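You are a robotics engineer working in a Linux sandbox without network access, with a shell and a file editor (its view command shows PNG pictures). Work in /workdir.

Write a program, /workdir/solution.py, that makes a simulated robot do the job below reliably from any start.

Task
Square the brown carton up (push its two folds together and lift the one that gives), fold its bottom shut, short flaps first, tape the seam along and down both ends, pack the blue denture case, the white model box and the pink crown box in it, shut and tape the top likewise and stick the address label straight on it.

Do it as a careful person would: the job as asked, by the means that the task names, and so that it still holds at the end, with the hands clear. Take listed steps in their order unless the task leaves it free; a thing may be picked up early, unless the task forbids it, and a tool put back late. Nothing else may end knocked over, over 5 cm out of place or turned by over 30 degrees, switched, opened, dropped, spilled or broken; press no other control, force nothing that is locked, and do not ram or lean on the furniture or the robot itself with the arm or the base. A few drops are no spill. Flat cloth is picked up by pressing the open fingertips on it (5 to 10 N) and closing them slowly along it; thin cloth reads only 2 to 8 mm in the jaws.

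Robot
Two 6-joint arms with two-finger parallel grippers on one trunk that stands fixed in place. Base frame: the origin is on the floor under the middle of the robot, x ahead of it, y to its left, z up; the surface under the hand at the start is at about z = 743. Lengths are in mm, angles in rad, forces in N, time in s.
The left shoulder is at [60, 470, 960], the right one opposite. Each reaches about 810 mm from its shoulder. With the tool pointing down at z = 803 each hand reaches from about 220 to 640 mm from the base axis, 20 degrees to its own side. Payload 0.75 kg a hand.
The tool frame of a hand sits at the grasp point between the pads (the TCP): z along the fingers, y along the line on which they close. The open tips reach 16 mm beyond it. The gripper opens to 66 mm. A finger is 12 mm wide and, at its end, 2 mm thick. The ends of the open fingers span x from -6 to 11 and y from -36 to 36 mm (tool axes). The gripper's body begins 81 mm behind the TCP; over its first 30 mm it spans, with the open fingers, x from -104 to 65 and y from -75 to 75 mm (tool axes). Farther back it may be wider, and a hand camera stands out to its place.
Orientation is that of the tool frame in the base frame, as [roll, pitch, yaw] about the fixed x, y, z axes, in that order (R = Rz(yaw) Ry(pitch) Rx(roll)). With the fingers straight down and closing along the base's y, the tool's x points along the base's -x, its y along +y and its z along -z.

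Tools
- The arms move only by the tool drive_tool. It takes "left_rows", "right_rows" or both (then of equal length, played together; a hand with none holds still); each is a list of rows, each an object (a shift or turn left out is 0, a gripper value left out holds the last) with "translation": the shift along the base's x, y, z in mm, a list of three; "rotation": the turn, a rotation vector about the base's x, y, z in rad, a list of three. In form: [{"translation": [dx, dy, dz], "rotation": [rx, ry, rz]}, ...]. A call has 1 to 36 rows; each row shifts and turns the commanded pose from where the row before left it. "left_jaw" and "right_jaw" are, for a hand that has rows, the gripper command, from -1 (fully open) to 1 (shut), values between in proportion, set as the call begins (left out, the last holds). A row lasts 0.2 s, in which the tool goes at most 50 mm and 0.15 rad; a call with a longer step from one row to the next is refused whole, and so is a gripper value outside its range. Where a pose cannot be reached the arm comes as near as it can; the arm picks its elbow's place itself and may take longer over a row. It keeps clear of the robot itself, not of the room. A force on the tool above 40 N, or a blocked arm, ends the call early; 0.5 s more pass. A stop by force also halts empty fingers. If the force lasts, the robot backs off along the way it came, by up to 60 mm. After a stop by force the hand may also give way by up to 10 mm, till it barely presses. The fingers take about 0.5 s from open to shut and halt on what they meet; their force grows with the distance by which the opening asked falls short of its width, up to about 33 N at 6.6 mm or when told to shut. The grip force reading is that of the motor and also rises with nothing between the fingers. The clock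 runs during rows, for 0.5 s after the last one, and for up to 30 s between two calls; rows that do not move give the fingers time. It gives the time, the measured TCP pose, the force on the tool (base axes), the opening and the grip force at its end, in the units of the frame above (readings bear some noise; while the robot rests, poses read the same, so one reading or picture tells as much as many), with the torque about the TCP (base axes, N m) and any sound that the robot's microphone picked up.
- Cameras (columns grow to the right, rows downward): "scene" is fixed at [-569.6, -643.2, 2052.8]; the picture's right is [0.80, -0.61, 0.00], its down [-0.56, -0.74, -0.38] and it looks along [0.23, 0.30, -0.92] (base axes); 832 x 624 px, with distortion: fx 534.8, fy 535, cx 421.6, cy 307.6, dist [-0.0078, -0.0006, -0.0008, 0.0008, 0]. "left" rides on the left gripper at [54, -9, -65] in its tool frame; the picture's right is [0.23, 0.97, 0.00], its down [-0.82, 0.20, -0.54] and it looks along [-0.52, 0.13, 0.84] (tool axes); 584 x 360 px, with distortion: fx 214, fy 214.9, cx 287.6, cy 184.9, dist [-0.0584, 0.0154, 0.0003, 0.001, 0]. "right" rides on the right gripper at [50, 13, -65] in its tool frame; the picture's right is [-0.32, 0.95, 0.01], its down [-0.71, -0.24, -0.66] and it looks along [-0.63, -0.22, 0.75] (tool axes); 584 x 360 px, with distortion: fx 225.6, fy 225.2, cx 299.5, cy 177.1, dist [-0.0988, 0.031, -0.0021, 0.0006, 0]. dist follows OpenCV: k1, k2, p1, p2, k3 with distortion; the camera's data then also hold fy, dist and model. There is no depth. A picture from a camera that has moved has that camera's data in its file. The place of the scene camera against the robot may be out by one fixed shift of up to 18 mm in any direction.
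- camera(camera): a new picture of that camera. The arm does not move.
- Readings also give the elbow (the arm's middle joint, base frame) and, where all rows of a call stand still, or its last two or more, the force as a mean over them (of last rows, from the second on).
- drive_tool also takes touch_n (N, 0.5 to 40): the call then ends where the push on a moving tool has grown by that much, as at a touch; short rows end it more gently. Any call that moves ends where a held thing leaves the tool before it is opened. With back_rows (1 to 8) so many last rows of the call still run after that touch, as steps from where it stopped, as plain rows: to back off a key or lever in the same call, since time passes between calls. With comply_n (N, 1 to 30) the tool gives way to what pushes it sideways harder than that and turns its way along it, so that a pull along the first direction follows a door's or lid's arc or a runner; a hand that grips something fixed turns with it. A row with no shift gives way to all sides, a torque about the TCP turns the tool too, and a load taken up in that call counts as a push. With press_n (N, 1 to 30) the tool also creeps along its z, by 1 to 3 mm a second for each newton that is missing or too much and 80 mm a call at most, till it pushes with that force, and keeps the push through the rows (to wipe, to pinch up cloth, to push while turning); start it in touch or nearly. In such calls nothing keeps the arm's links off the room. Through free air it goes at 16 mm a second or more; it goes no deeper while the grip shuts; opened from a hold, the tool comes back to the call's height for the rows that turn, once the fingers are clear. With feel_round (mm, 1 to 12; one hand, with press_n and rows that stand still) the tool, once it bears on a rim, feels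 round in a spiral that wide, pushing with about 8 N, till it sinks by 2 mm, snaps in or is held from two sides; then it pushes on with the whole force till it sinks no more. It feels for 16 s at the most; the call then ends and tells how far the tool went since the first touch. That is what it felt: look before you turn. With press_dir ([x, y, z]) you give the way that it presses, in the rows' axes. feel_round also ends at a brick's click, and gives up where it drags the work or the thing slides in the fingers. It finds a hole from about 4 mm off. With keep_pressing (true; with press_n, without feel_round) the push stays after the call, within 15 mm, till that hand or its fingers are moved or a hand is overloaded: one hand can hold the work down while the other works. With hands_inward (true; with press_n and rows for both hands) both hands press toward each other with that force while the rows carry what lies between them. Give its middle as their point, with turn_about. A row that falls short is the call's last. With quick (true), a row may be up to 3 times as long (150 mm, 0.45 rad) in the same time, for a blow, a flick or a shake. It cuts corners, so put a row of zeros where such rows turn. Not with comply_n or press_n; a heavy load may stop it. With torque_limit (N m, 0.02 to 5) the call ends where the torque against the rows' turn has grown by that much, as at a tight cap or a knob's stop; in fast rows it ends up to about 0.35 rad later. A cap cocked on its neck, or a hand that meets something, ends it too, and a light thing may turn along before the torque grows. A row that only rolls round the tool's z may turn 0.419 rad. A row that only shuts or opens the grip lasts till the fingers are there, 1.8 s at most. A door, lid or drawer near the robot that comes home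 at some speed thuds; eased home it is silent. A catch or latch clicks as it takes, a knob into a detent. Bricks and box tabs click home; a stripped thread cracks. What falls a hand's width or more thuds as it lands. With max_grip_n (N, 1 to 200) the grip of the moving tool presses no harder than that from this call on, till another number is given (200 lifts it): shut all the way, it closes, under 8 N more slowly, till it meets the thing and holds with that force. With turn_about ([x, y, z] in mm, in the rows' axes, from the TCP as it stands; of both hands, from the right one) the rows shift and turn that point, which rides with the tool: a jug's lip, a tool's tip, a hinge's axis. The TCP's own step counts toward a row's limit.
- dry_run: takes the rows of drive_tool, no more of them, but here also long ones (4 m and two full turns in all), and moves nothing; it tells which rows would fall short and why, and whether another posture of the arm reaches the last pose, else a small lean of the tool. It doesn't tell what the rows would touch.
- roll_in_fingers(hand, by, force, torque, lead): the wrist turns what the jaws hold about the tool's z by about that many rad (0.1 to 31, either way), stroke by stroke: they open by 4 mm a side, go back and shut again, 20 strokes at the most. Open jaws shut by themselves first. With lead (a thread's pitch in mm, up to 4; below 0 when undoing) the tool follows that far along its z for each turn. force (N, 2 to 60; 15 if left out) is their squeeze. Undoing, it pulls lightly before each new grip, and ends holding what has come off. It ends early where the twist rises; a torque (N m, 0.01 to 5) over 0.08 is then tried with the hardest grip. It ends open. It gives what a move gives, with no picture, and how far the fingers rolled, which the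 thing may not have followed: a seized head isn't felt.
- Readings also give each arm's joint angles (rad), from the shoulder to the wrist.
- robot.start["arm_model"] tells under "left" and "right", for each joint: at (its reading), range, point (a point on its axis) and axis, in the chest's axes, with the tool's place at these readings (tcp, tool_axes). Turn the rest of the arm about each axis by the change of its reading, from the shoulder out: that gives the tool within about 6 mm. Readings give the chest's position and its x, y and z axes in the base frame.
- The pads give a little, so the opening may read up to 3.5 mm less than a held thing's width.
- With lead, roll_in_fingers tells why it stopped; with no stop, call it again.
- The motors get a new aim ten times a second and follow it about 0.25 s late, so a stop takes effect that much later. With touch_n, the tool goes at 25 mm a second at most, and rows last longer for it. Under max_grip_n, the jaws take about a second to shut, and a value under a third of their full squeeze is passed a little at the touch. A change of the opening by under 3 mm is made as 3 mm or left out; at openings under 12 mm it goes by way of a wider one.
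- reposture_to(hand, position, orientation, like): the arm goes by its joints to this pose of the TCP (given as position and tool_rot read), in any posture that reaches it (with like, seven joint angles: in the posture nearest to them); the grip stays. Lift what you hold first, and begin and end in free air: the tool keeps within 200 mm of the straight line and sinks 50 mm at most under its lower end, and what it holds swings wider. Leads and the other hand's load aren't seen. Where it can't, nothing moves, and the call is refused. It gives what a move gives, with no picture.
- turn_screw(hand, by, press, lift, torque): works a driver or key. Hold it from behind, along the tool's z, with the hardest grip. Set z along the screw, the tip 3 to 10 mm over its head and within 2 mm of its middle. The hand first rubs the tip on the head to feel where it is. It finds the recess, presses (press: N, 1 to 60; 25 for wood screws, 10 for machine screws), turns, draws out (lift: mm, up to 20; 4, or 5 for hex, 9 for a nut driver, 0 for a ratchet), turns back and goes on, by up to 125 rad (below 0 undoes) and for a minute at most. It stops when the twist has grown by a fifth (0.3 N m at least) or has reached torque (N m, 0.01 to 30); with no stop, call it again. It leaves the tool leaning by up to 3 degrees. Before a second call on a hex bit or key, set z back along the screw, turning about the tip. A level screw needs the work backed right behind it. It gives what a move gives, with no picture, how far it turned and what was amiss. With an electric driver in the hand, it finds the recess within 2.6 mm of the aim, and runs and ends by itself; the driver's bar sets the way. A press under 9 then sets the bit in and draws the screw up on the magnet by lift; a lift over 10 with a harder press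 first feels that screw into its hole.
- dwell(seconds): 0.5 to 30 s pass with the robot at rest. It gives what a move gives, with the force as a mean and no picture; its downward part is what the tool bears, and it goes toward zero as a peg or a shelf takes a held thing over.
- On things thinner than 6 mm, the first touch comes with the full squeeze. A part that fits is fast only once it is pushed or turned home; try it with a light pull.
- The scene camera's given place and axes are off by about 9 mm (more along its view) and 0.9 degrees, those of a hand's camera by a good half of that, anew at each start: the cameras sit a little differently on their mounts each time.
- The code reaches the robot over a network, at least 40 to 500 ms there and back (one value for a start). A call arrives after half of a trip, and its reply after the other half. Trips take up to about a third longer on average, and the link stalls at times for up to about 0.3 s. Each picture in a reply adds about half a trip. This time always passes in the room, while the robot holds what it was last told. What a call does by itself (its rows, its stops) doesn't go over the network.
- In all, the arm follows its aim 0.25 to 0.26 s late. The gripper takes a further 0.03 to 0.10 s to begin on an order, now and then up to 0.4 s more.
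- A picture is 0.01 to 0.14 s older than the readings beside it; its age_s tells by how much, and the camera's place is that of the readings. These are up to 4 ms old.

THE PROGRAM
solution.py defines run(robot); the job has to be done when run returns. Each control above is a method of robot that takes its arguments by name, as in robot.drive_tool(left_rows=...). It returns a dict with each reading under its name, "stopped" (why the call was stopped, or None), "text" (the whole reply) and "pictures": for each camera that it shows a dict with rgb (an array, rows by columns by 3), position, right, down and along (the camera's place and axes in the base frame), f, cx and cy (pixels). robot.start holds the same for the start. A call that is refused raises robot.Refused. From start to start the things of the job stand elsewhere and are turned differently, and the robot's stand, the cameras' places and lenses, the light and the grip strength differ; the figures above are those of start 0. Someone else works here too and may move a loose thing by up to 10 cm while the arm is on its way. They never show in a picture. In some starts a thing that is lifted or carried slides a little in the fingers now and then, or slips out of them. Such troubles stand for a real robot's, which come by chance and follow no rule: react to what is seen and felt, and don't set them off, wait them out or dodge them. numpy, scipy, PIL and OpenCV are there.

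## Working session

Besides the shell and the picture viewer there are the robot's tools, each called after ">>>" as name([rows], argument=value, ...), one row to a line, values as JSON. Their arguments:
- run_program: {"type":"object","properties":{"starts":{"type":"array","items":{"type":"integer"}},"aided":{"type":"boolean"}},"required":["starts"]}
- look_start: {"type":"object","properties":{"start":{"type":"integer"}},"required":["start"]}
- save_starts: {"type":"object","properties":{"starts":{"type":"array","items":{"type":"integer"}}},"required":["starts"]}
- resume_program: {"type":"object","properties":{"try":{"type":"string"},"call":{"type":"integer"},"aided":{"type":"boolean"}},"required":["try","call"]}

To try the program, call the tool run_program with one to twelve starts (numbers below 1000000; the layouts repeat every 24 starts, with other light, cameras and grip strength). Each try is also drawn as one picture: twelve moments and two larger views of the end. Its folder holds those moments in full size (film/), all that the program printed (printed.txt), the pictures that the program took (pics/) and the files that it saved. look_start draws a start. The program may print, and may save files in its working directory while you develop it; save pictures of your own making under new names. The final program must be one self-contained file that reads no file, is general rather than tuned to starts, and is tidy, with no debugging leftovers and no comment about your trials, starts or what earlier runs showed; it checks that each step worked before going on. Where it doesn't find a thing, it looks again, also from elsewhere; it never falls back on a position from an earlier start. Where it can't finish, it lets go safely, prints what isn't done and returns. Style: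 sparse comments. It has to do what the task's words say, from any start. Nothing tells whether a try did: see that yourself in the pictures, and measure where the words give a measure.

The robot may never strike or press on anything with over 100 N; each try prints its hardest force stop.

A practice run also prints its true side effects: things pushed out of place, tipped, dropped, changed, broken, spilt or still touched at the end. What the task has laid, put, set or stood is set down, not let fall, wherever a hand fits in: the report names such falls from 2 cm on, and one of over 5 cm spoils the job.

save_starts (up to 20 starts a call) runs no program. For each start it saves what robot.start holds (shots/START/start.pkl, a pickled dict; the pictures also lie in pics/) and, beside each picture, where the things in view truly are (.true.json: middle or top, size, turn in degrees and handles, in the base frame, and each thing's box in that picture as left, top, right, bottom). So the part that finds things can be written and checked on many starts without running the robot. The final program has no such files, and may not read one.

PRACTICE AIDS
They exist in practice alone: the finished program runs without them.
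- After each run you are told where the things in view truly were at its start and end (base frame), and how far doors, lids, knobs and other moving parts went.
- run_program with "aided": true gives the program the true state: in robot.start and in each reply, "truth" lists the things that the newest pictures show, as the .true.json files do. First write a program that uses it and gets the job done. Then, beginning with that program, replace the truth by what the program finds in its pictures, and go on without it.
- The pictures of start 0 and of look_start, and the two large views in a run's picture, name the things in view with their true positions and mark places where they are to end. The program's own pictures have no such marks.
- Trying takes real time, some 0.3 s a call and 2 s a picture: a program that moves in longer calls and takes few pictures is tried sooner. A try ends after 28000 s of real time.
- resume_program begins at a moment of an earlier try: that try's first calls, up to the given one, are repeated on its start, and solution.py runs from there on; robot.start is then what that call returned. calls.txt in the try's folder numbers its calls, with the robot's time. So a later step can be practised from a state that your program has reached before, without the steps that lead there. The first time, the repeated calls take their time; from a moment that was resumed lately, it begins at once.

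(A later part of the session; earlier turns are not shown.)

```bash
cd /workdir && cat src/b_arm.py src/f_bench.py
```

```text
# ---------------------------------------------------------------- arms

UPPER, FORE, HAND, KINK = 305.85, 300.0, 199.7, 0.196
Q_MIN = vec(-3.05, -1.81, 0.25, -3.05, -1.83, -3.05)
Q_MAX = vec(3.05, 1.22, 3.0, 3.05, 2.19, 3.05)
FRICTION = rad([0.2, 0.65, 0.48, 0.15, 0.12, 0.3])
STIFFNESS = vec(55, 265, 227, 100, 150, 15) * 1000
SHOULDER, OPEN = vec(60, 470, 960), 66.0
CAMERA = vec(52, 0, -65)
FINGER = vec((2, 2, 11, 5), (1, 4, 0, 8), (-1, 7, -15, 12), (-12, 11, -35, 13), (6, 11, -35, 13), (-20, 13, -55, 14),
             (8, 13, -55, 14))
PALM = vec(*[(-7, y, -86, 21) for y in range(-56, 57, 28)], (0, 0, -115, 26), (0, 0, -148, 42), (0, 0, -200, 33),
           (52, 0, -78, 18), (-88, 0, -113, 28), (-50, 0, -118, 14))
NO_LOAD = np.zeros((0, 4))


class Arm:
    """One arm. Poses and joints are true ones: the readings plus the calibrated joint offsets."""

    def __init__(self, name, reading):
        self.name = name
        self.side = 1 if name == 'left' else -1
        self.shoulder = SHOULDER * (1, self.side, 1)
        self.signs = vec(-self.side, 1, 1, -self.side, 1, -self.side)
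        self.offset, self.seat, self.eye = np.zeros(6), NONE, Pose()
        self.gap, self.load, self.weight = OPEN, NO_LOAD, 0
        self.read(reading)
        self.sight = reading['pictures'][name]['along'] @ self.raw.R
        self.restart()
        self.aim = self.fk(self.q - self.sag(self.q))

    def adjust(self, offset, seat, eye):
        shift = seat - self.seat
        self.shoulder, self.raw, self.aim = self.shoulder + shift, self.raw.shifted(shift), self.aim.shifted(shift)
        self.goal_q = self.goal_q + offset - self.offset
        self.offset, self.seat, self.eye = offset, seat, eye

    def chain(self, q):
        a = deg(q)
        base = rz(a[0])
        elbow = self.shoulder + base @ vec(np.sin(q[1] + KINK), 0, np.cos(q[1] + KINK)) * UPPER
        fore = base @ ry(a[1] + a[2]) @ rz(a[3])
        wrist = elbow + fore[:, 2] * FORE
        R = fore @ ry(a[4]) @ rz(a[5])
        points = np.array([self.shoulder, self.shoulder, elbow, wrist, wrist, wrist])
        hinges = np.array([UP, base[:, 1], base[:, 1], fore[:, 2], fore[:, 1], R[:, 2]])
        return Pose(wrist + R[:, 2] * HAND, R), points, hinges

    def fk(self, q):
        return self.chain(q)[0]

    def ik(self, pose, near=None):
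        w = pose.p - pose.R[:, 2] * HAND - self.shoulder
        c = (w @ w - UPPER ** 2 - FORE ** 2) / (2 * UPPER * FORE)
        bend = np.arccos(min(max(c, -1), 1)) - max(c - 1, 0)
        lean = np.arctan2(np.hypot(w[0], w[1]), w[2]) - np.arctan2(FORE * np.sin(bend), UPPER + FORE * np.cos(bend))
        waist = np.arctan2(w[1], w[0])
        M = (rz(deg(waist)) @ ry(deg(lean + bend))).T @ pose.R
        both = [vec(waist, lean - KINK, bend + KINK, np.arctan2(s * M[1, 2], s * M[0, 2]),
                    s * np.arccos(min(max(M[2, 2], -1), 1)), np.arctan2(s * M[2, 1], -s * M[2, 0])) for s in (1, -1)]
        if near is None:
            return both
        return min((near + wrap(q - near) for q in both), key=lambda q: norm(q - near))

    def room(self, q):
        """The least distance of a joint from its limit, or of the hand from the forearm."""
        folded = max(1.85 - abs(q[4]), np.cos(q[5]) * np.sign(q[4]) + 0.5)
        return min(((q - self.offset - Q_MIN) * (1, 1, 0.3, 1, 1, 1)).min(), (Q_MAX - q + self.offset).min(), folded)

    def balls(self, q, gap=None):
        pose, points, _ = self.chain(q)
        finger = FINGER + vec(0, (max(self.gap, self.width) if gap is None else gap) / 2, 0, 0)
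        upper = points[1] + np.arange(4)[:, None] / 4 * (points[2] - points[1])
        fore = points[2] + np.arange(8)[:, None] / 7 * (points[3] - points[2])
        return np.vstack([carried(pose, np.vstack([finger, finger * vec(1, -1, 1, 1), PALM, self.load])),
                          np.column_stack([np.vstack([upper, fore]), np.full(12, 33)])])

    def plan(self, poses, things=(), gap=None):
        """The better way through the poses: its margin (mm) to things, limits and wrist flips, and its postures."""
        poses = filled(poses)
        allowed = [2.5 * a.angle_to(b) + norm(b.p - a.p) / 150 for a, b in zip(poses, poses[1:])]
        found = []
        for q in self.ik(poses[0]):
            track = [q]
            for pose in poses[1:]:
                track.append(self.ik(pose, track[-1]))
            flip = (abs(np.diff(track, axis=0))[:, 3] - allowed).max(initial=0)
            bent = min(p[4] * np.sign(q[4]) for p in track) if allowed else 1
            margin = min(100 * min(map(self.room, track)), 40 - 60 * flip, 150 * bent - 10)
            found.append((min(margin, 25) - norm(q - self.goal_q), margin, track))
        _, margin, track = max(found, key=lambda f: f[0])
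        if margin <= 0:
            return margin - 100, track
        if things:
            margin = min(margin, clearance([self.balls(q, gap) for q in track], things).min())
        return margin, track

    def sag(self, q):
        pose, points, hinges = self.chain(q)
        hand = pose.R[:, 2] - 0.12 * pose.R[:, 0]
        fore = hand + hinges[3]
        levers = np.array([hand, fore + 2.4 * unit(points[2] - points[1]), fore, hand, hand, hand])
        return rad(vec(0, 0.42, 0.42, 0.47, 0.2, 0.6)) * (np.cross(UP, levers) * hinges).sum(1)

    def give(self, q, force):
        pose, points, hinges = self.chain(q)
        return np.cross(hinges, pose.p - points) @ force / STIFFNESS

    def spring(self, q, force):
        return self.fk(q + self.give(q, force)).p - self.fk(q).p

    def read(self, reading):
        get = lambda key: np.array(reading[f'{self.name}_{key}'], float)
        self.raw = Pose(get('position') + self.seat, Rotation.from_euler('xyz', get('tool_rot')).as_matrix())
        self.raw_q = np.delete(get('joint angles'), 2) * self.signs
        self.force, self.width = get('wrist_force'), float(get('grip_width'))

    @property
    def q(self):
        return self.raw_q + self.offset

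    @property
    def pose(self):
        return self.fk(self.q) @ self.fk(self.raw_q).inv() @ self.raw

    @property
    def goal(self):
        return self.fk(self.goal_q)

    @property
    def lag(self):
        return self.goal.p - self.pose.p

    def restart(self):
        self.aim, self.goal_q = self.raw, self.q
        self.way, self.trim, self.push = np.zeros(6), np.zeros(6), NONE

    def want(self, q, push):
        """The command that brings the joints to q, with allowance for sag, friction and the wanted push."""
        step = q - self.goal_q
        self.way = np.clip(self.way + (step + self.give(q, push - self.push)) / rad(0.15), -1, 1)
        self.trim *= np.exp(-norm(step[:3]) / 0.6)
        self.goal_q, self.push = q, push
        extra = self.way * FRICTION + self.trim + self.give(q, push + UP * self.weight) - self.sag(q)
        return np.clip(q - self.offset + extra, Q_MIN - 0.02, Q_MAX + 0.02)

    def row(self, q, push):
        aim = self.fk(self.want(q, push))
        shift, spin = aim.p - self.aim.p, turn_of(aim.R @ self.aim.R.T)
        part = min(1, 49.5 / max(norm(shift), 1e-9), 0.148 / max(norm(spin), 1e-9))
        self.aim = self.aim.toward(aim, part)
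        return {'translation': (shift * part).tolist(), 'rotation': (spin * part).tolist()}

    def correct(self):
        miss = self.goal_q - self.q
        far = abs(miss) > rad(vec(0.07, 0.07, 0.1, 0.15, 0.15, 0.4))
        way = np.where(far, np.sign(miss), self.way)
        self.trim += np.where(far, np.clip(miss, -0.05, 0.05), 0) - 0.15 * (way - self.way) * FRICTION
        self.way = way


def between(a, b, fine=1.0):
    """Postures from a (left out) to b, a row apart."""
    d = abs(b - a)
    rows = int(fine * max(d @ vec(600, 600, 450, 150, 200, 0) / 55, d.sum() / 0.2, d.max() / 0.12)) + 1
    return list(np.linspace(a, b, rows + 1)[1:])


class Rig:
    """Moves the two arms and keeps them clear of the known things."""

    def __init__(self, robot):
        self.robot = robot
        self.left, self.right = self.arms = [Arm(name, robot.start) for name in ('left', 'right')]
        self.stopped, self.heard = None, ''
        self.things = {'stand': [span((-200, -600, 0), (180, 600, 838))]}

    def other(self, arm):
        return self.right if arm is self.left else self.left

    def around(self, *but):
        return [thing for name, things in self.things.items() if name not in but for thing in things]

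    def play(self, tracks, pushes=None, gaps=None, hold=0, **options):
        """Runs the arms along lists of postures. Tells whether they got through."""
        pushes, gaps = pushes or {}, gaps or {}
        arms = [a for a in self.arms if a in tracks or a in gaps or a in pushes]
        rows = max([len(t) for t in tracks.values()] + [1]) + hold
        for arm, gap in gaps.items():
            arm.gap = gap
            options[arm.name + '_jaw'] = float(np.clip(1 - 2 * gap / OPEN, -1, 1))
        before = {a: a.push for a in arms}
        for first in range(0, rows, 36):
            for arm in arms:
                track = tracks.get(arm) or [arm.goal_q]
                change = pushes.get(arm, before[arm]) - before[arm]
                options[arm.name + '_rows'] = [
                    arm.row(track[min(i, len(track) - 1)], before[arm] + change * min(1, (i + 1) / min(3, rows)))
                    for i in range(first, min(first + 36, rows))]
            if not self.note(self.robot.drive_tool(**options), arms):
                return False
        return True

    def note(self, reply, moved):
        self.stopped = reply['stopped'] or ('out of reach' if 'out of reach' in reply['text'] else None)
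        self.heard += ''.join(line for line in reply['text'].splitlines() if line.startswith('heard'))
        for arm in self.arms:
            arm.read(reply)
        if self.stopped:
            for arm in moved:
                arm.restart()
        return not self.stopped

    def move(self, ways, step=35, spin=0.11, tries=3, **options):
        """Takes each arm along straight lines through its poses, in step with the other."""
        ways = {a: [a.goal] + (w if isinstance(w, list) else [w]) for a, w in ways.items()}
        tracks = {a: [] for a in ways}
        for leg in range(1, max(map(len, ways.values()), default=0)):
            ends = {a: w[leg - 1:leg + 1] for a, w in ways.items() if leg < len(w)}
            rows = max(a.steps_to(b, step, spin) for a, b in ends.values())
            for (arm, (a, b)), i in itertools.product(ends.items(), range(rows)):
                last = (tracks[arm] or [arm.goal_q])[-1]
                q = arm.ik(a.toward(b, (i + 1) / rows), last)
                if arm.room(q) < min(-0.04, arm.room(last)):
                    raise Failed(f'the {arm.name} arm does not reach {b.p.round()}')
                tracks[arm].append(q)
        if self.play(tracks, **options):
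            return
        if 'left the tool' not in self.stopped or not tries:
            raise Failed(self.stopped)
        if any(len(arm.load) and (len(ways) < 2 or arm.name + ' hand' in self.stopped) for arm in ways):
            raise Slipped(self.stopped)
        self.move({arm: way[-1] for arm, way in ways.items()}, step, spin, tries - 1, **options)

    def route(self, arm, goal):
        """A chain of postures to the goal that stays clear of the things and of the other arm."""
        things = self.around() + [self.other(arm).balls(self.other(arm).q)]
        ends = [arm.goal_q, goal]
        at_ends = clearance([arm.balls(q) for q in ends], things)

        def free(qs):
            need = np.minimum((at_ends - 3 + 40 * cdist(qs, ends)).min(1), 18)
            return (clearance([arm.balls(q) for q in qs], things) > need).all() and min(map(arm.room, qs)) > -0.1

        if free(between(*ends, 2)):
            return ends
        random = np.random.default_rng(0)
        nodes = [arm.ik(arm.fk(q).ahead(-back).raised(up), q)
                 for q in ends for back, up in ((0, 70), (0, 160), (70, 0), (70, 90))]
        nodes += [q - vec(0, up, 0, 0, 0, 0) for q in ends + [sum(ends) / 2] for up in (0.15, 0.4)]
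        for spread in (0, 0.25, 0.6):
            nodes += [q + spread * (random.normal(size=6) - vec(0, 1, 0, 0, 0, 0)) for q in np.linspace(*ends, 25) if spread]
            usable = ends + [q for q in nodes if free([q])]
            cost, sound = cdist(usable, usable, w=vec(4, 4, 3, 1, 1, 0.5)) + 0.2, set()
            while (before := shortest_path(cost, indices=0, return_predecessors=True)[1])[1] >= 0:
                chain = [1]
                while chain[0]:
                    chain.insert(0, before[chain[0]])
                for i, j in zip(chain, chain[1:]):
                    if (i, j) not in sound and not free(between(usable[i], usable[j], 2)):
                        cost[i, j] = cost[j, i] = np.inf
                        break
                    sound.add((i, j))
                else:
                    return [usable[i] for i in chain]
        raise Failed(f'no free way for the {arm.name} arm')

    def hop(self, arm, q, splits=3):
        """Takes the arm by its joints through postures with a straight wrist."""
        start = arm.goal_q
        want = arm.want(q, NONE)
        aim = arm.fk(want)
        try:
            reply = self.robot.reposture_to(hand=arm.name, position=aim.p.tolist(),
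                                            orientation=Rotation.from_matrix(aim.R).as_euler('xyz').tolist(),
                                            like=np.insert(want * arm.signs, 2, 0).tolist())
        except self.robot.Refused:
            arm.goal_q = start
            if not splits:
                return self.play({arm: between(start, q)})
            return self.hop(arm, (start + q) / 2, splits - 1) and self.hop(arm, q, splits - 1)
        arm.aim = aim
        return self.note(reply, [arm])

    def go(self, arm, goal, gap=None):
        """Takes an arm through free air to a posture."""
        gaps = {} if gap in (None, arm.gap) else {arm: gap}
        arm.gap = gaps.get(arm, arm.gap)
        for _ in range(3):
            chain = self.route(arm, goal)
            track = chain[:1] + [q for a, b in zip(chain, chain[1:]) for q in between(a, b)]
            for straight, group in itertools.groupby(zip(track, track[1:]), lambda s: min(abs(s[0][4]), abs(s[1][4])) < 0.2):
                part = [b for _, b in group]
                if straight:
                    stops = [q for q in part[:-1] if any(np.allclose(q, c) for c in chain)] + part[-1:]
                    through = (not gaps or self.jaws(gaps)) and all(self.hop(arm, q) for q in stops)
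                else:
                    through = self.play({arm: part}, pushes={arm: NONE}, gaps=gaps, hold=3 * (bool(gaps) and len(part) < 4))
                gaps = {}
                if not through:
                    break
            if norm(arm.pose.p - arm.fk(goal).p) < 25 and abs(arm.q - goal).max() < 0.8 and not self.stopped:
                return
        raise Failed(f'the {arm.name} arm was held up on its way')

    def reach(self, ways, gap=None):
        """Takes each arm to the first of its poses, in a posture that suits the others."""
        plans = {arm: arm.plan(poses) for arm, poses in ways.items()}
        for arm, (_, track) in plans.items():
            if min(map(arm.room, track)) < -0.03:
                raise Failed(f'the work is out of reach of the {arm.name} arm')
        for arm, (_, track) in plans.items():
            self.go(arm, track[0], gap)

    def lift(self, height, *arms):
        """Raises the hands, and draws them back where they would get out of reach."""
        ways = {}
        for arm in arms or self.arms:
            options = [arm.goal.shifted(height * (UP + k * unit(arm.shoulder - arm.goal.p) * (1, 1, 0))) for k in (0, 0.3, 0.6)]
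            options = [arm.ik(pose, arm.goal_q) for pose in options] + [arm.goal_q - vec(0, height / 400, 0, 0, 0, 0)]
            ways[arm] = arm.fk(max(options, key=lambda q: min(arm.room(q), q[4] * np.sign(arm.goal_q[4]) - 0.12, 0.03)))
        self.move(ways, 20, pushes=dict.fromkeys(ways, NONE))

    def back_off(self, *arms):
        """Stops pushing, parts empty fingers and raises the hands from wherever they have got to."""
        for arm in arms or self.arms:
            arm.goal_q, arm.trim = arm.q, np.zeros(6)
        self.play({}, pushes=dict.fromkeys(arms or self.arms, NONE), hold=3,
                  gaps={arm: max(arm.gap, 30) for arm in arms or self.arms if not len(arm.load)})
        with contextlib.suppress(Failed):
            self.lift(110, *arms)

    def settle(self, *arms, within=1.2, tries=3):
        for _ in range(tries):
            off = [a for a in arms if norm(a.lag) > within or a.pose.angle_to(a.goal) > 0.01 * within]
            if not off:
                break
            for arm in off:
                arm.correct()
            self.play({a: [a.goal_q] for a in off})

    def jaws(self, gaps, hold=3, **options):
        return self.play({}, gaps=gaps, hold=hold, **options)

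    def press(self, pushes, hold=2):
        return self.play({}, pushes=pushes, hold=hold)

    def bear_down(self, most):
        """Presses harder until the hands are down at their goals."""
        for _ in range(3):
            high = [arm for arm in self.arms if arm.lag[2] < -1 and arm.push[2] > -most]
            if high and not self.stopped:
                self.press({arm: vec(*arm.push[:2], max(arm.push[2] + arm.lag[2] / arm.spring(arm.goal_q, UP)[2], -most))
                            for arm in high}, 1)


# ---------------------------------------------------------------- the bench

SURVEY = ((330, 400, 1040, 0, 0, 0), (280, 390, 1000, 30, -35, 0), (400, 330, 950, 38, -30, 0), (300, 260, 1000, 10, 0, -50),
          (290, 130, 1060, 5, -10, 0), (230, -30, 1000, 35, -35, 0), (330, 20, 1020, 20, -50, -25), (430, -110, 960, 48, -45, 0),
          (430, -30, 1110, 45, -50, -20), (420, 130, 1050, 15, -85, 0), (570, 200, 1110, 35, -55, 20), (450, 330, 1190, 25, -35, 0),
          (440, 300, 1060, 25, -85, 30), (480, 280, 1180, 60, -50, 175), (400, 180, 1040, 50, -90, 170), (480, -40, 1000, 55, -35, 170),
          (350, 20, 1060, 45, -25, 150), (340, 260, 1050, 45, -10, 160))
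AREA = (130, -720), (820, 470)
SURE = 0.4


def choose(options, margin, enough=8, most=60):
    """The first option with enough margin, or else the best one."""
    best = -np.inf, None
    for option in itertools.islice(options, most):
        best = max(best, (margin(option), option), key=lambda b: b[0])
        if best[0] >= enough:
            break
    return best[::-1]


class Bench(Rig):
    """Knows where the things are and where there is room for them."""

    def __init__(self, robot):
        super().__init__(robot)
        self.carton, self.gun, self.label = Carton(), Gun(), Label()
        self.boxes = [Box('blue denture case', (81, 54, 38), 'blue', 'white', (0.65, 0.47, 0)),
                      Box('white model box', (78, 54, 46), 'white', 'green', (1, 0.3, 0.35)),
                      Box('pink crown box', (45, 36, 25), 'pink', 'white', (0.74, 0.45, 0))]
        self.floor, self.space, self.in_hand = BENCH, None, None
        self.things['table'] = [span((0, -1000, 0), (1000, 1000, BENCH + 160)), span((570, -1000, 0), (1000, 1000, BENCH + 290))]

    def both(self, way):
        """The values of way for the carton's left end (-1) and its right end (1), by arm."""
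        return {self.left: way(-1), self.right: way(1)}

    def pictures(self, *arms):
        self.note(self.robot.dwell(seconds=0.5), [])
        return [View(self, arm, self.robot.camera(camera=arm.name)['pictures'][arm.name]) for arm in arms]

    def station(self, arm, x=300, y=480, z=1060, tilt=0, bearing=0, roll=0):
        self.reach({arm: [Pose((x, y * arm.side, z), pointing(tilt, bearing * arm.side, roll * arm.side))]})

    def tour(self, shift):
        views = []
        for arm in self.arms:
            self.station(self.other(arm))
            for station in SURVEY:
                self.station(arm, *station + shift * vec(20, -40, 15, 0, 10, 15))
                views += self.pictures(arm)
        return views

    def survey(self):
        things = [self.carton, self.gun, self.label] + self.boxes
        views = [View(self, arm, self.robot.start['pictures'][arm.name]) for arm in self.arms]
        for attempt in range(2):
            views += self.tour(attempt)
            for gate in (0.2, 0.012):
                cloud = calibrate(self.arms, views, gate)
            for arm in self.arms:
                balance(arm, views)
            for thing in things:
                if self.accept(thing, *thing.find(views[-2 * len(SURVEY):], AREA, self.floor)) and thing is self.carton:
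                    self.floor = thing.x[2]
            missing = [thing.name for thing in things if thing.x is None]
            if not missing:
                break
        else:
            raise Failed('not found: ' + ', '.join(missing))
        self.things['feeder'] = [self.label.feeder]
        self.things['table'] = [span((0, -1000, 0), (1000, 1000, self.floor))]
        cloud = np.column_stack([cloud, np.full(len(cloud), 20)])
        self.things['clutter'] = [cloud[(clearance(cloud[:, None], self.around()) > 0) & (cloud[:, 2] < self.floor + 290)]]
        self.map_table(views)

    def accept(self, thing, x, score):
        if score > SURE:
            self.put(thing, x)
        return score > SURE

    def put(self, thing, x):
        thing.x, self.things[thing.name] = x, thing.blocks(x)

    def map_table(self, views):
        points, bare, seen = grid(*AREA, 5, self.floor), 0, 0
        border = frame(self.carton.x) @ rim_points(195, 140)
        for view in views:
            tones, inside = view.pick(view.tone, border)
            if inside.mean() > 0.4:
                tone, inside_all = view.pick(cv2.blur(view.tone, (3, 3)), points)
                bare += inside_all & (norm((tone - np.median(tones[inside], axis=0)) / (0.4, 0.14, 0.14), axis=-1) < 1)
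                seen += inside_all
        covers = [block for thing in self.boxes + [self.carton, self.gun] for block in self.things[thing.name]]
        free = (bare > 0.35 * seen) | (np.min([block.distance(points) for block in covers], axis=0) < 12)
        free = ndimage.binary_opening(ndimage.binary_closing(free, iterations=2), iterations=2)
        self.space = 5 * (ndimage.distance_transform_edt(free) - ndimage.distance_transform_edt(~free))

    def elbow_room(self, points, *but):
        """How far points on the table lie from the things on it."""
        balls = np.concatenate([points + 15 * UP, np.zeros(points.shape[:-1] + (1,))], -1)
        return clearance(balls[..., None, :], self.around('table', 'clutter', *but))

    def table_room(self, points):
        column, row = np.moveaxis((points[..., :2] - AREA[0]) / 5, -1, 0)
        return ndimage.map_coordinates(self.space, [row, column], order=1, cval=-99)

    def spots(self, cost, yaws, cell=20):
        """Frames on the table, the cheapest first. The cost gets a function that places points in all frames."""
        cells = grid((240, -320), (640, 300), cell, self.floor).reshape(-1, 1, 3)
        costs = np.array([cost(lambda points: cells + np.reshape(points, (-1, 3)) @ rz(yaw).T, yaw) for yaw in yaws])
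        for k, i in zip(*np.unravel_index(np.argsort(costs, axis=None), costs.shape)):
            yield Pose(cells[i, 0], rz(yaws[k]))

    def margin(self, ways, *but, gap=None):
        return min(arm.plan(poses, self.around(*but), gap)[0] for arm, poses in ways.items())

    def look(self, target, arms, distance, attempt=0, slopes=(58, 48, 38)):
        for arm in arms:
            others = self.around() + [self.other(arm).balls(self.other(arm).q)]
            bearing = heading(target - arm.shoulder) + arm.side * (0, 35, -30)[attempt % 3]
            options = (looking(arm, target, bearing + arm.side * b, slope, distance + more)
                       for more in (0, 50, 100, 170) for b in (0, 25, -25) for slope in slopes)
            self.reach({arm: [choose(options, lambda pose: arm.plan([pose], others, OPEN)[0], 20)[0]]}, OPEN)
        return self.pictures(*arms)

    def locate(self, thing, arms=None, height=0, distance=300, reach=150):
        """Looks at a thing anew, from further sides until it is found."""
        views = []
        for attempt in range(3):
            views += self.look(thing.x[:3] + UP * height, arms or self.arms, distance + 30 * attempt, attempt)
            if len(views) > 1 and self.accept(thing, *thing.find(views, (thing.x - reach, thing.x + reach), self.floor)):
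                return views
        raise Failed(f'the {thing.name} is not to be seen')

    def approach(self, thing, arm, plan, gap):
        """Takes a hand to the second pose of the way that plan gives, and again if the thing has been moved meanwhile."""
        for _ in range(4):
            self.reach({arm: plan()}, gap)
            self.move({arm: plan()[1]})
            outline = Outline(thing.blocks, thing.x, self.pictures(arm), step=4)
            if self.accept(thing, *outline.refine(thing.x, (2, 2, 0, 2), (4, 3, 2, 1.5, 1))):
                return plan()
            self.move({arm: plan()[0]})
            self.locate(thing, [arm])
        raise Failed(f'the {thing.name} does not stay in its place')

    def free_arms(self):
        return [arm for arm in self.arms if not len(arm.load)]

    def attempt(self, step, *arms):
        """Gives what the step returns, or takes the hands back if it fails."""
        try:
            return step()
        except Failed as trouble:
            trace('trouble', trouble)
            self.back_off(*arms)

    def locate_carton(self):
        return self.locate(self.carton, self.free_arms(), self.carton.middle(self.carton.x).p[2] - self.floor, 370, 300)
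```

```bash
cd /workdir && cat src/h_fold.py src/j_pack.py src/k_label.py; cat exp/more.py 2>/dev/null
```

```text
# ---------------------------------------------------------------- turning over and folding

def clamp_pose(middle, end, grip, out=0):
    y, z, roll, first, last = grip
    tilt = last + (first - last) * middle.R[2, 2] ** 2
    return middle @ tip_at((end * (104 + out + 5 * sind(tilt)), y, z), rx(roll) @ inward(end, 90 - tilt), 3)


def short_flap_pose(rim, end, angle, off=0):
    tilt = np.interp(angle, (26, 78, 86, 100), (82, 30, 30, 46))
    point = vec(102 * end, 0, -3.5) + ry(-end * angle) @ vec(end * (2 + off), 0, 40)
    return rim @ tip_at(point, inward(end, tilt), 3 + 5 * np.clip((tilt + angle - 90) / 4, -1, 1))


def pinch_pose(rim, end, angle, up=4, back=0, inset=0):
    """Fingers astride the foot of a long flap, the inner one on the short flap."""
    return (rim @ Pose((66 * end, (72 - inset) * end, 0), rx(end * angle)) @ tip_at(up * UP, inward(end, 47))).ahead(-back)


def long_flap_pose(rim, end, side, angle, off=0):
    """The back of a finger against a long flap."""
    point = vec(20 * end, 72 * side, 0) + rx(side * angle) @ vec(0, side * (2 + off), 55 - angle / 7)
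    tilt = np.interp(norm((rim @ (EY * 72 * side) - SHOULDER * (1, -end, 1))[:2]), (680, 750), (40, 56))
    return rim @ tip_at(point + EY * side * 9 * min(1, 2.5 * cosd(angle)), inward(end, tilt, 10 * (side < 0)), 8)


def long_flap_push(rim, side, angle):
    return rim.R @ rx(side * angle) @ EY * -side


class Folding(Bench):
    def turning_ways(self, carton, spot, grip):
        height = carton.middle(carton.x).p[2] - self.floor
        near, far = HEIGHT / 2 + FLAP * (carton.flaps[NEAR] < 45), HEIGHT / 2 + FLAP * (not carton.lower)
        bulk = span((0, -74, -far - 1), (0, 74, near + 1)).corners @ rx(90 * carton.lying).T
        start = frame(carton.x) @ Pose(EX * sind(carton.x[4]) * grip[carton.lying])
        stages = []
        for t, lift in [(0, 12), (0, 55)] + [(t, 55) for t in np.linspace(0, 1, 7)[1:]] + [(1, 12), (1, 0)]:
            stage = start.toward(spot, t) @ Pose(R=rx(-90 * t))
            stages.append(stage.raised(lift - (bulk @ stage.R[2]).min()))
        return self.clamping_ways([start.raised(height)] + stages, grip)

    def sliding_ways(self, spot):
        stages = [frame(self.carton.x).toward(spot, t) for t in np.linspace(0, 1, 10)] + [spot]
        return choose((self.clamping_ways(stages, (0, 64, 0, tilt, tilt)) for tilt in (22, 12)),
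                      lambda ways: self.margin(ways, 'carton', gap=60))

    def clamping_ways(self, stages, grip):
        return self.both(lambda e: [clamp_pose(stages[0], e, grip, 25).raised(60), clamp_pose(stages[0], e, grip, 14)]
                         + [clamp_pose(stage, e, grip) for stage in stages]
                         + [clamp_pose(stages[-1], e, grip, 18), clamp_pose(stages[-1], e, grip, 35).raised(90)])

    def plan_turn(self, carton, spot):
        y, z = (-38, 5) if not carton.lying else (-19, 38) if carton.lower else (-5, 38)
        grips = [(y, z, roll + 14 * (y == -19), *tilts) for tilts in ((12, 12), (20, 20), (15, 0)) for roll in (45, 60)]
        return choose((self.turning_ways(carton, spot, grip) for grip in grips), lambda w: self.margin(w, 'carton', gap=60))

    def turn_over(self, spots, later):
        """Takes the carton between both hands and gives it a quarter turn away from the robot. Tells whether it turned."""
        spot, margin = choose(spots, lambda s: m - 50 if (m := later(s)) < 0 else min(m, self.plan_turn(self.carton, s)[1]))
        trace('turn to', spot.p[:2], round(spot.yaw), round(margin))
        outcomes = self.carton.turned(spot), self.carton
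        self.attempt(lambda: self.clamp(self.plan_turn(self.carton, spot)[0]))
        self.things['carton'] += outcomes[0].blocks(outcomes[0].x)
        views = self.look(outcomes[0].middle(outcomes[0].x).p, self.arms, 370)
        self.carton, _ = choose(outcomes, lambda carton: carton.find(views, None, self.floor)[1], 0.5)
        self.locate_carton()
        return self.carton is outcomes[0]

    def clamp(self, ways):
        self.reach(ways, 60)
        self.move({arm: way[1] for arm, way in ways.items()})
        self.settle(*self.arms, within=2)
        self.move({arm: way[2] for arm, way in ways.items()}, 5)
        for first, last in ((2, 2), (3, 5), (6, 8), (9, 11), (12, 12)):
            squeeze = 4.5 * unit(ways[self.right][last].p - ways[self.left][last].p)
            self.move({arm: way[first:last + 1] for arm, way in ways.items()}, 6 if first == last else 15, hold=2 * (first == last),
                      pushes=self.both(lambda e: -e * squeeze))
        self.press(self.both(lambda e: NONE))
        self.move({arm: way[13:] for arm, way in ways.items()}, 15)

    def folding_ways(self, rim, sides=1):
        return [self.both(lambda e: [short_flap_pose(rim, e, 0, 35)] + [short_flap_pose(rim, e, a) for a in (0, 45, 86, 100)]),
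                self.both(lambda e: [pinch_pose(rim, e, 0).raised(100)] + [pinch_pose(rim, e, a) for a in (0, 45)]),
                self.both(lambda e: [long_flap_pose(rim, e, sides * e, 20, 25).ahead(-60)]
                          + [long_flap_pose(rim, e, sides * e, a) for a in (20, 90)])]

    def fold_short_flaps(self):
        rim = self.carton.rim
        self.reach(self.folding_ways(rim)[0], 62)
        self.move(self.both(lambda e: short_flap_pose(rim, e, 0, 10)))
        self.settle(*self.arms, within=2)
        self.move(self.both(lambda e: short_flap_pose(rim, e, 0)), 5)
        for angles, force in (((12, 24), 3), ((36, 48), 4), ((58, 68), 4.5), ((77, 86), 5), ((93, 100), 5.5)):
            self.move(self.both(lambda e: [short_flap_pose(rim, e, a) for a in angles]), 7,
                      pushes=self.both(lambda e: rim.R @ ry(-e * angles[1]) @ EX * -force * e))
        self.bear_down(9)
        self.move(self.both(lambda e: [short_flap_pose(rim, e, a, 3) for a in (80, 65)]), 10,
                  pushes=self.both(lambda e: NONE))
        self.lift(90)
        self.put(self.carton, changed(self.carton.x, [5 + LEFT, 5 + RIGHT], 48))

    def shove(self, poses, ways, force):
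        """Moves soft arms against a springy flap, adding force until they arrive. Returns that force."""
        self.move(poses, 7, pushes={arm: way * force for arm, way in ways.items()})
        for _ in range(3):
            lag = np.mean([arm.lag @ way for arm, way in ways.items()])
            if abs(lag) < 3 or self.stopped:
                break
            force = np.clip(force + 0.8 * lag / np.mean([arm.spring(arm.goal_q, way) @ way for arm, way in ways.items()]), 0, 10)
            self.press({arm: way * force for arm, way in ways.items()}, 1)
        if lag > 20 and force == 10:
            raise Failed('a long flap jams')
        return force

    def start_long_flaps(self):
        """Holds the short flaps down while the long ones are bent over them, and creases the near one."""
        left, right = self.arms
        rim = self.carton.rim
        rest = {-1: self.carton.flaps[NEAR], 1: self.carton.flaps[FAR]}
        pinch = lambda angle, *how: self.both(lambda e: pinch_pose(rim, e, max(angle, rest[e]), *how))
        self.reach(self.folding_ways(rim)[1], 30)
        self.move(pinch(0, 84, 6, 3))
        self.settle(left, right)
        self.move(pinch(0, 22, 7, 3), 12)
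        self.move(pinch(0, 3, 0, 3), 8, pushes=self.both(lambda e: -4.5 * UP))
        self.bear_down(10)
        self.move(pinch(0), gaps=self.both(lambda e: 0), hold=3, max_grip_n=200)
        for angle in (24, 36, 47):
            self.move(pinch(angle), spin=0.07)
            if max(left.width, right.width) > 10:
                self.move(pinch(0), spin=0.07)
                raise Failed('a long flap jams')
        self.move({left: pinch(22)[left]}, pushes={left: NONE})
        self.jaws({left: 20}, 2)
        self.move({left: pinch(22, 100, 10)[left]}, 20)
        self.move({left: [long_flap_pose(rim, -1, -1, 20, 30).ahead(-50).raised(15), long_flap_pose(rim, -1, -1, 20, 12)]}, gaps={left: 14})
        force = 4
        for angle in (40, 65, 88):
            force = self.shove({left: long_flap_pose(rim, -1, -1, angle)}, {left: long_flap_push(rim, -1, angle)}, force + 1)
        self.move({left: [long_flap_pose(rim, -1, -1, 50, 20).ahead(-back) for back in (0, 90)]}, 12, pushes={left: NONE})
        self.move({right: pinch(22)[right]}, pushes={right: NONE})
        self.jaws({right: 20}, 2)
        self.move({right: pinch(22, 100, 10)[right]}, 20)
        self.put(self.carton, vec(*self.carton.x[:5], 80, 80, 44, 22))

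    def crease_long_flaps(self):
        rim, force = self.carton.rim, 4
        sides, _ = choose((1, -1), lambda k: self.margin(self.folding_ways(rim, k)[2], 'carton'), 12)
        rest = {-sides: self.carton.flaps[NEAR], sides: self.carton.flaps[FAR]}
        self.reach(self.folding_ways(rim, sides)[2], 14)
        self.move(self.both(lambda e: long_flap_pose(rim, e, sides * e, rest[e], 14)))
        for part in (0.15, 0.45, 0.75, 1):
            angles = {e: a + part * (88 - a) for e, a in rest.items()}
            force = self.shove(self.both(lambda e: long_flap_pose(rim, e, sides * e, angles[e])),
                               self.both(lambda e: long_flap_push(rim, sides * e, angles[e])), force + 0.7)
        self.move(self.both(lambda e: long_flap_pose(rim, e, sides * e, 50, 20)), 12, pushes=self.both(lambda e: NONE))
        self.lift(50)
        self.put(self.carton, vec(*self.carton.x[:5], 85, 85, 44, 44))

    def fold_flaps(self):
        """Creases all four flaps, the short ones first, going by the angles at which they are seen to rest."""
        for _ in range(9):
            short, long = self.carton.flaps[:NEAR], self.carton.flaps[NEAR:]
            if long.min() > 34:
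                return
            if long.max() > 28:
                self.attempt(self.crease_long_flaps)
            else:
                self.attempt(self.start_long_flaps if short.min() > 28 or long.max() > 12 else self.fold_short_flaps)
            self.locate_carton()
        raise Failed('the flaps do not fold')


# ---------------------------------------------------------------- packing

SLOT, LEAN, DEPTH = 39, 13, 16


def entry_y(tilt):
    """How far past the carton's middle the fingertips must be for the hand's camera to clear the long flap."""
    return 107 * sind(tilt) + 63 * cosd(tilt) - 62


def box_grip(size, heading, pitch):
    """The hand on a box, in the box's frame."""
    length = size[heading % 180 // 90]
    ahead = np.clip(entry_y(pitch) + length / 2 - 58, 0, length / 2 - 15) if pitch < 35 else 16 - length / 3
    return Pose(R=rz(heading)) @ tip_at((ahead, 0, max(size[2] - DEPTH, 11)), pointing(pitch))


def picking_way(hand):
    return [hand.ahead(-60).raised(50), hand.ahead(-50).raised(15), hand.ahead(-18).raised(12), hand]


def box_load(size, grip):
    return carried(grip.inv(), np.column_stack([CORNERS * (size / 2 - 8) + UP * size[2] / 2, np.full(8, 12)]))


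def box_gap(size, grip):
    return min(abs(grip.R[:, 1]) @ size + 20, OPEN)


class Packing(Bench):
    def __init__(self, robot):
        super().__init__(robot)
        self.packed = {}

    def packing_way(self, box, arm, grip, slot, side):
        """The hand's way down between the flaps. The small box goes onto the low one."""
        base, low = frame(self.carton.x), self.boxes[0]
        tilt = np.clip(deg(np.arccos(-grip.R[2, 2])), 14, 28)
        x, support = SLOT * slot, 2 * BOARD
        if box is self.boxes[2]:
            x = (base.inv() @ low.x[:3])[0] if low in self.packed else x
            support += low.x[6] + 1
        y = side * entry_y(tilt)
        pose = lambda x, y, z, lean: tip_at((x, y, z), ry(-lean) @ pointing(tilt, 90 * side))
        corners = (pose(0, 0, 0, LEAN * slot) @ grip.inv() @ Block(Pose(UP * box.x[6] / 2), box.x[4:])).corners
        z, middle = max(support - corners[:, 2].min() - 2, 59 - tilt), -corners[:, 1].mean()
        stops = ((10 * arm.side, middle, 218, 22 * arm.side), (10 * arm.side, middle, 170, 16 * arm.side),
                 (8 * arm.side, y + 3 * side, 130, 8 * arm.side), (14 * slot, y + 3 * side, max(z + 16, 72), 2 * slot),
                 (x, y + 2 * side, z + 10, LEAN * slot), (x, y, z, LEAN * slot))
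        return [base @ pose(*stop) for stop in stops]

    def grips(self, box, pitches):
        return [box_grip(box.x[4:], heading, pitch) for pitch in pitches for heading in range(0, 360, 90 if box.x[4] < 55 else 180)]

    def picking_margin(self, box, spot, arm, grip):
        load, arm.load, gap = arm.load, box_load(box.x[4:], grip), box_gap(box.x[4:], grip)
        margin = self.margin({arm: picking_way(spot @ grip)}, box.name, 'table', gap=gap)
        arm.load = load
        return min(margin, arm.plan([spot @ grip], self.things['table'], gap)[0] + 5)

    def plan_packing(self, box, spot):
        """The arm, grip, slot and side that get the box from the spot into the carton, and their margin."""
        taken = [slot for other, slot in self.packed.items() if other is not self.boxes[2]]
        slots = [self.packed.get(self.boxes[0], 1)] if box is self.boxes[2] else [s for s in (-1, 1) if s not in taken]

        def entry(arm, grip):
            return choose(itertools.product(slots, (1, -1)),
                          lambda how: self.margin({arm: self.packing_way(box, arm, grip, *how)}, 'carton'))

        (arm, grip), margin = choose(
            ((arm, grip) for grip in self.grips(box, (22, 16, 28, 10, 34, 3)) for arm in self.arms),
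            lambda o: m - 50 if (m := self.picking_margin(box, spot, *o)) < 0 else min(m, entry(*o)[1]))
        return (arm, grip, *entry(arm, grip)[0]), margin

    def plan_fetching(self, box):
        """The arms and grips with which the box can be picked up at all, the best first."""
        options = [(min(self.picking_margin(box, frame(box.x), arm, grip), 8) - 5 * (grip.R[2, 2] > -0.8), arm, grip)
                   for grip in self.grips(box, (10, 0, 22, 33, -12, 45, 55, 65)) for arm in self.arms]
        return sorted(options, key=lambda option: -option[0])

    def pick_up(self, box, arm, grip):
        way = self.approach(box, arm, lambda: picking_way(frame(box.x) @ grip), OPEN)
        self.move({arm: way[2]}, 20, gaps={arm: box_gap(box.x[4:], grip)})
        self.settle(arm, within=0.8, tries=4)
        self.move({arm: way[3]}, 6, hold=1)
        if arm.lag[2] < -7:
            raise Failed(f'a finger has landed on the {box.name}')
        self.jaws({arm: 0}, 6, max_grip_n=15)
        del self.things[box.name]
        arm.load = box_load(box.x[4:], grip)
        self.in_hand = box, arm, grip
        self.move({arm: way[2::-1]}, 15)
        trace('picked', box.name, arm.name, box.x[4:].round(), arm.width)
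        self.check_hold(arm)

    def check_hold(self, arm):
        if arm.width < 15:
            raise Slipped('a thing has slipped out of the fingers')

    def set_down(self, way):
        """Carries the box along the way, lets go and comes back."""
        box, arm, grip = self.in_hand
        self.reach({arm: way})
        for part in (way[:1], way[1:-3], way[-3:-1]):
            self.move({arm: part}, 14)
            self.check_hold(arm)
            if norm(arm.lag) > 12:
                self.move({arm: way[0]}, 14)
                raise Failed(f'the {box.name} is held up on its way down')
            self.settle(arm, within=2, tries=2)
        self.move({arm: way[-1]}, 4, hold=1)
        lies = arm.pose @ grip.inv()
        box.x = changed(box.x, range(4), (*lies.p, lies.yaw))
        arm.load, self.in_hand = NO_LOAD, None
        self.jaws({arm: min(arm.width + 12, OPEN)}, max_grip_n=200)
        self.move({arm: way[-2::-1]}, 14)

    def set_on_table(self, spot):
        box, _, grip = self.in_hand
        self.set_down(picking_way((spot @ grip).raised(-1)))
        self.put(box, changed(box.x, 2, self.floor))

    def bring_near(self, box):
        """Moves a box to a spot on the table from which one of the hands can pack it."""
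        def cost(placed, yaw):
            outline = placed(rim_points(*box.x[4:6] / 2))
            packer = self.left if distance(self.left, self.carton.x[:3]) < 595 else self.right
            far = [distance(arm, placed(NONE)[:, 0]) for arm in (options[0][0], packer)]
            return (beyond(np.max(far, axis=0), 540, 50) + beyond(-self.table_room(outline).min(1), -15, 5)
                    + beyond(-self.elbow_room(outline, box.name).min(1), -25, 8)
                    + beyond(-clearance(np.insert(placed(UP * 50), 3, 0, -1), self.things['carton']), -110, 20))

        options = self.plan_fetching(box)
        if options[0][0] < -10:
            raise Failed(f'the {box.name} is out of reach')
        options = [option[1:] for option in options[:6] if option[0] >= min(options[0][0] - 2, 5)]
        carrier = lambda spot: choose(options, lambda option: self.picking_margin(box, spot, *option))
        spot, margin = choose(self.spots(cost, range(0, 360, 20), 25),
                              lambda s: m - 150 if (m := carrier(s)[1]) < 0 else min(m, self.plan_packing(box, s)[1]), 8, 150)
        arm, grip = carrier(spot)[0]
        trace('pack', 'relay', box.name[:5], arm.name, round(deg(np.arccos(-grip.R[2, 2]))), spot.p[:2], round(margin))
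        self.pick_up(box, arm, grip)
        self.set_on_table(spot)
        self.locate(box, [arm])

    def pack_box(self, box, arm, grip, slot, side):
        self.station(self.other(arm))
        self.pick_up(box, arm, grip)
        self.locate_carton()
        self.station(self.other(arm))
        self.set_down(self.packing_way(box, arm, grip, slot, side))
        self.packed[box] = slot
        self.look_inside(box, arm, side)

    def look_inside(self, box, arm, side):
        base, views = frame(self.carton.x), []
        for x in (-20, 20):
            self.reach({arm: [base @ tip_at((x, 8 * side, 150), ry(-16 * arm.side) @ pointing(0, 90 * side))]}, OPEN)
            views += self.pictures(arm)
        x, share = box.find(views, (base.p - 100, base.p + 100), box.x[2] - 6)
        trace('inside', box.name, (base.inv() @ x[:3]).round(), round(share, 2), 'expected', (base.inv() @ box.x[:3]).round())

    def pack(self):
        moved = []
        while todo := [box for box in self.boxes if box not in self.packed]:
            ready = [box for box in todo if box is not self.boxes[2] or self.boxes[0] in self.packed]
            (box, (plan, _)), margin = choose(((b, self.plan_packing(b, frame(b.x))) for b in ready), lambda o: o[1][1] + 6 * moved.count(o[0]), 4)
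            if margin >= 4:
                trace('pack', box.name[:5], plan[0].name, round(deg(np.arccos(-plan[1].R[2, 2]))), *plan[2:], round(margin))
                self.pack_box(box, *plan)
            else:
                for arm in self.arms:
                    self.station(arm)
                moved.append(choose(ready, lambda b: self.plan_fetching(b)[0][0], 4)[0])
                self.bring_near(moved[-1])

# ---------------------------------------------------------------- labelling

def label_grip(base, x, z, pitch, roll):
    return base @ tip_at((x, 0, z), pointing(90 - pitch, 0, roll))


def laying_way(place, roll):
    """The hand that lowers the label about its far end."""
    arc = [label_grip(place, 57 - 100 * cosd(a), 100 * sind(a) + 2, 22, roll) for a in (36, 25, 12, 3)]
    return [arc[0].raised(50), arc[0].raised(15)] + arc


def dab_pose(place, x, z=0):
    return place @ tip_at((x, 0, z + 2), inward(1, 25), 8)


class Labelling(Bench):
    def label_place(self, rim):
        return rim @ Pose(22 * EY)

    def labelling_ways(self, rim):
        place = self.label_place(rim)
        return {self.left: laying_way(place, 90), self.right: [dab_pose(place, 48, 40), dab_pose(place, -48)]}

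    def peeling_way(self, pitch, roll):
        stops = ((-40, 80), (-25, 20), (-15, 0), (14, 0), (16, 15), (22, 40), (35, 75), (35, 130))
        return [label_grip(frame(self.label.x), x - 57, z, pitch, roll) for x, z in stops]

    def take_label(self):
        left, place = self.left, self.label_place(self.carton.rim)
        self.station(self.right)
        self.locate(self.label, [left])
        (pitch, roll), margin = choose(itertools.product((35, 42, 28, 48), (90, -90)), lambda how: min(
            self.margin({left: self.peeling_way(*how)}, self.label.name, 'feeder', gap=26),
            self.margin({left: laying_way(place, how[1])}, 'carton')))
        trace('label', pitch, roll, round(margin))
        way = self.approach(self.label, left, lambda: self.peeling_way(pitch, roll), OPEN)
        self.move({left: way[2]}, gaps={left: 26}, hold=2)
        self.settle(left)
        self.move({left: way[3]}, 6)
        self.settle(left)
        self.jaws({left: 0}, 4, max_grip_n=200)
        del self.things[self.label.name]
        left.load = vec(*[(x, -roll / 90 * z / 5, z, 22) for x in (-20, 20) for z in (30, 65, 100)])
        self.move({left: way[4:]}, 6, hold=1)
        return roll

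    def stick_label(self):
        left, right = self.arms
        roll = self.take_label()
        self.locate_carton()
        place = self.label_place(self.carton.rim)
        way = laying_way(place, roll)
        self.reach({left: way})
        self.move({left: way[1]})
        self.settle(left)
        for attempt in range(2):
            self.look(place @ (0, 0, 40), [right], 250, attempt)
        self.reach({right: [dab_pose(place, 48, 60), dab_pose(place, 20), dab_pose(place, -48)]}, 44)
        self.move({left: way[2:]}, 8)
        self.settle(left)
        self.move({right: dab_pose(place, 20, 12)})
        self.move({right: dab_pose(place, 20)}, 5, pushes={right: -10 * UP}, hold=1)
        left.load = NO_LOAD
        self.move({left: left.goal.raised(5)}, gaps={left: 12}, hold=3)
        self.move({left: left.goal.shifted(place.R @ (-35, 0, 0))}, 6)
        self.move({left: left.goal.shifted(place.R @ (-70, 0, 70))}, 15)
        for x in (0, -24, -48, 48):
            self.move({right: [right.goal.raised(14), dab_pose(place, x, 14)]}, 14, pushes={right: NONE})
            self.move({right: dab_pose(place, x)}, 5, pushes={right: -8 * UP}, hold=1)
        self.lift(80, right)
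        self.locate_carton()
        rim = self.carton.rim
        views = self.look(rim.p, self.arms, 280)
        x, share = self.label.find(views, (rim.p - 120, rim.p + 120), rim.p[2] + 3 - 75)
        trace('label at', (rim.inv() @ x[:3]).round(), wrap(x[3] - rim.yaw, 180), share)
```

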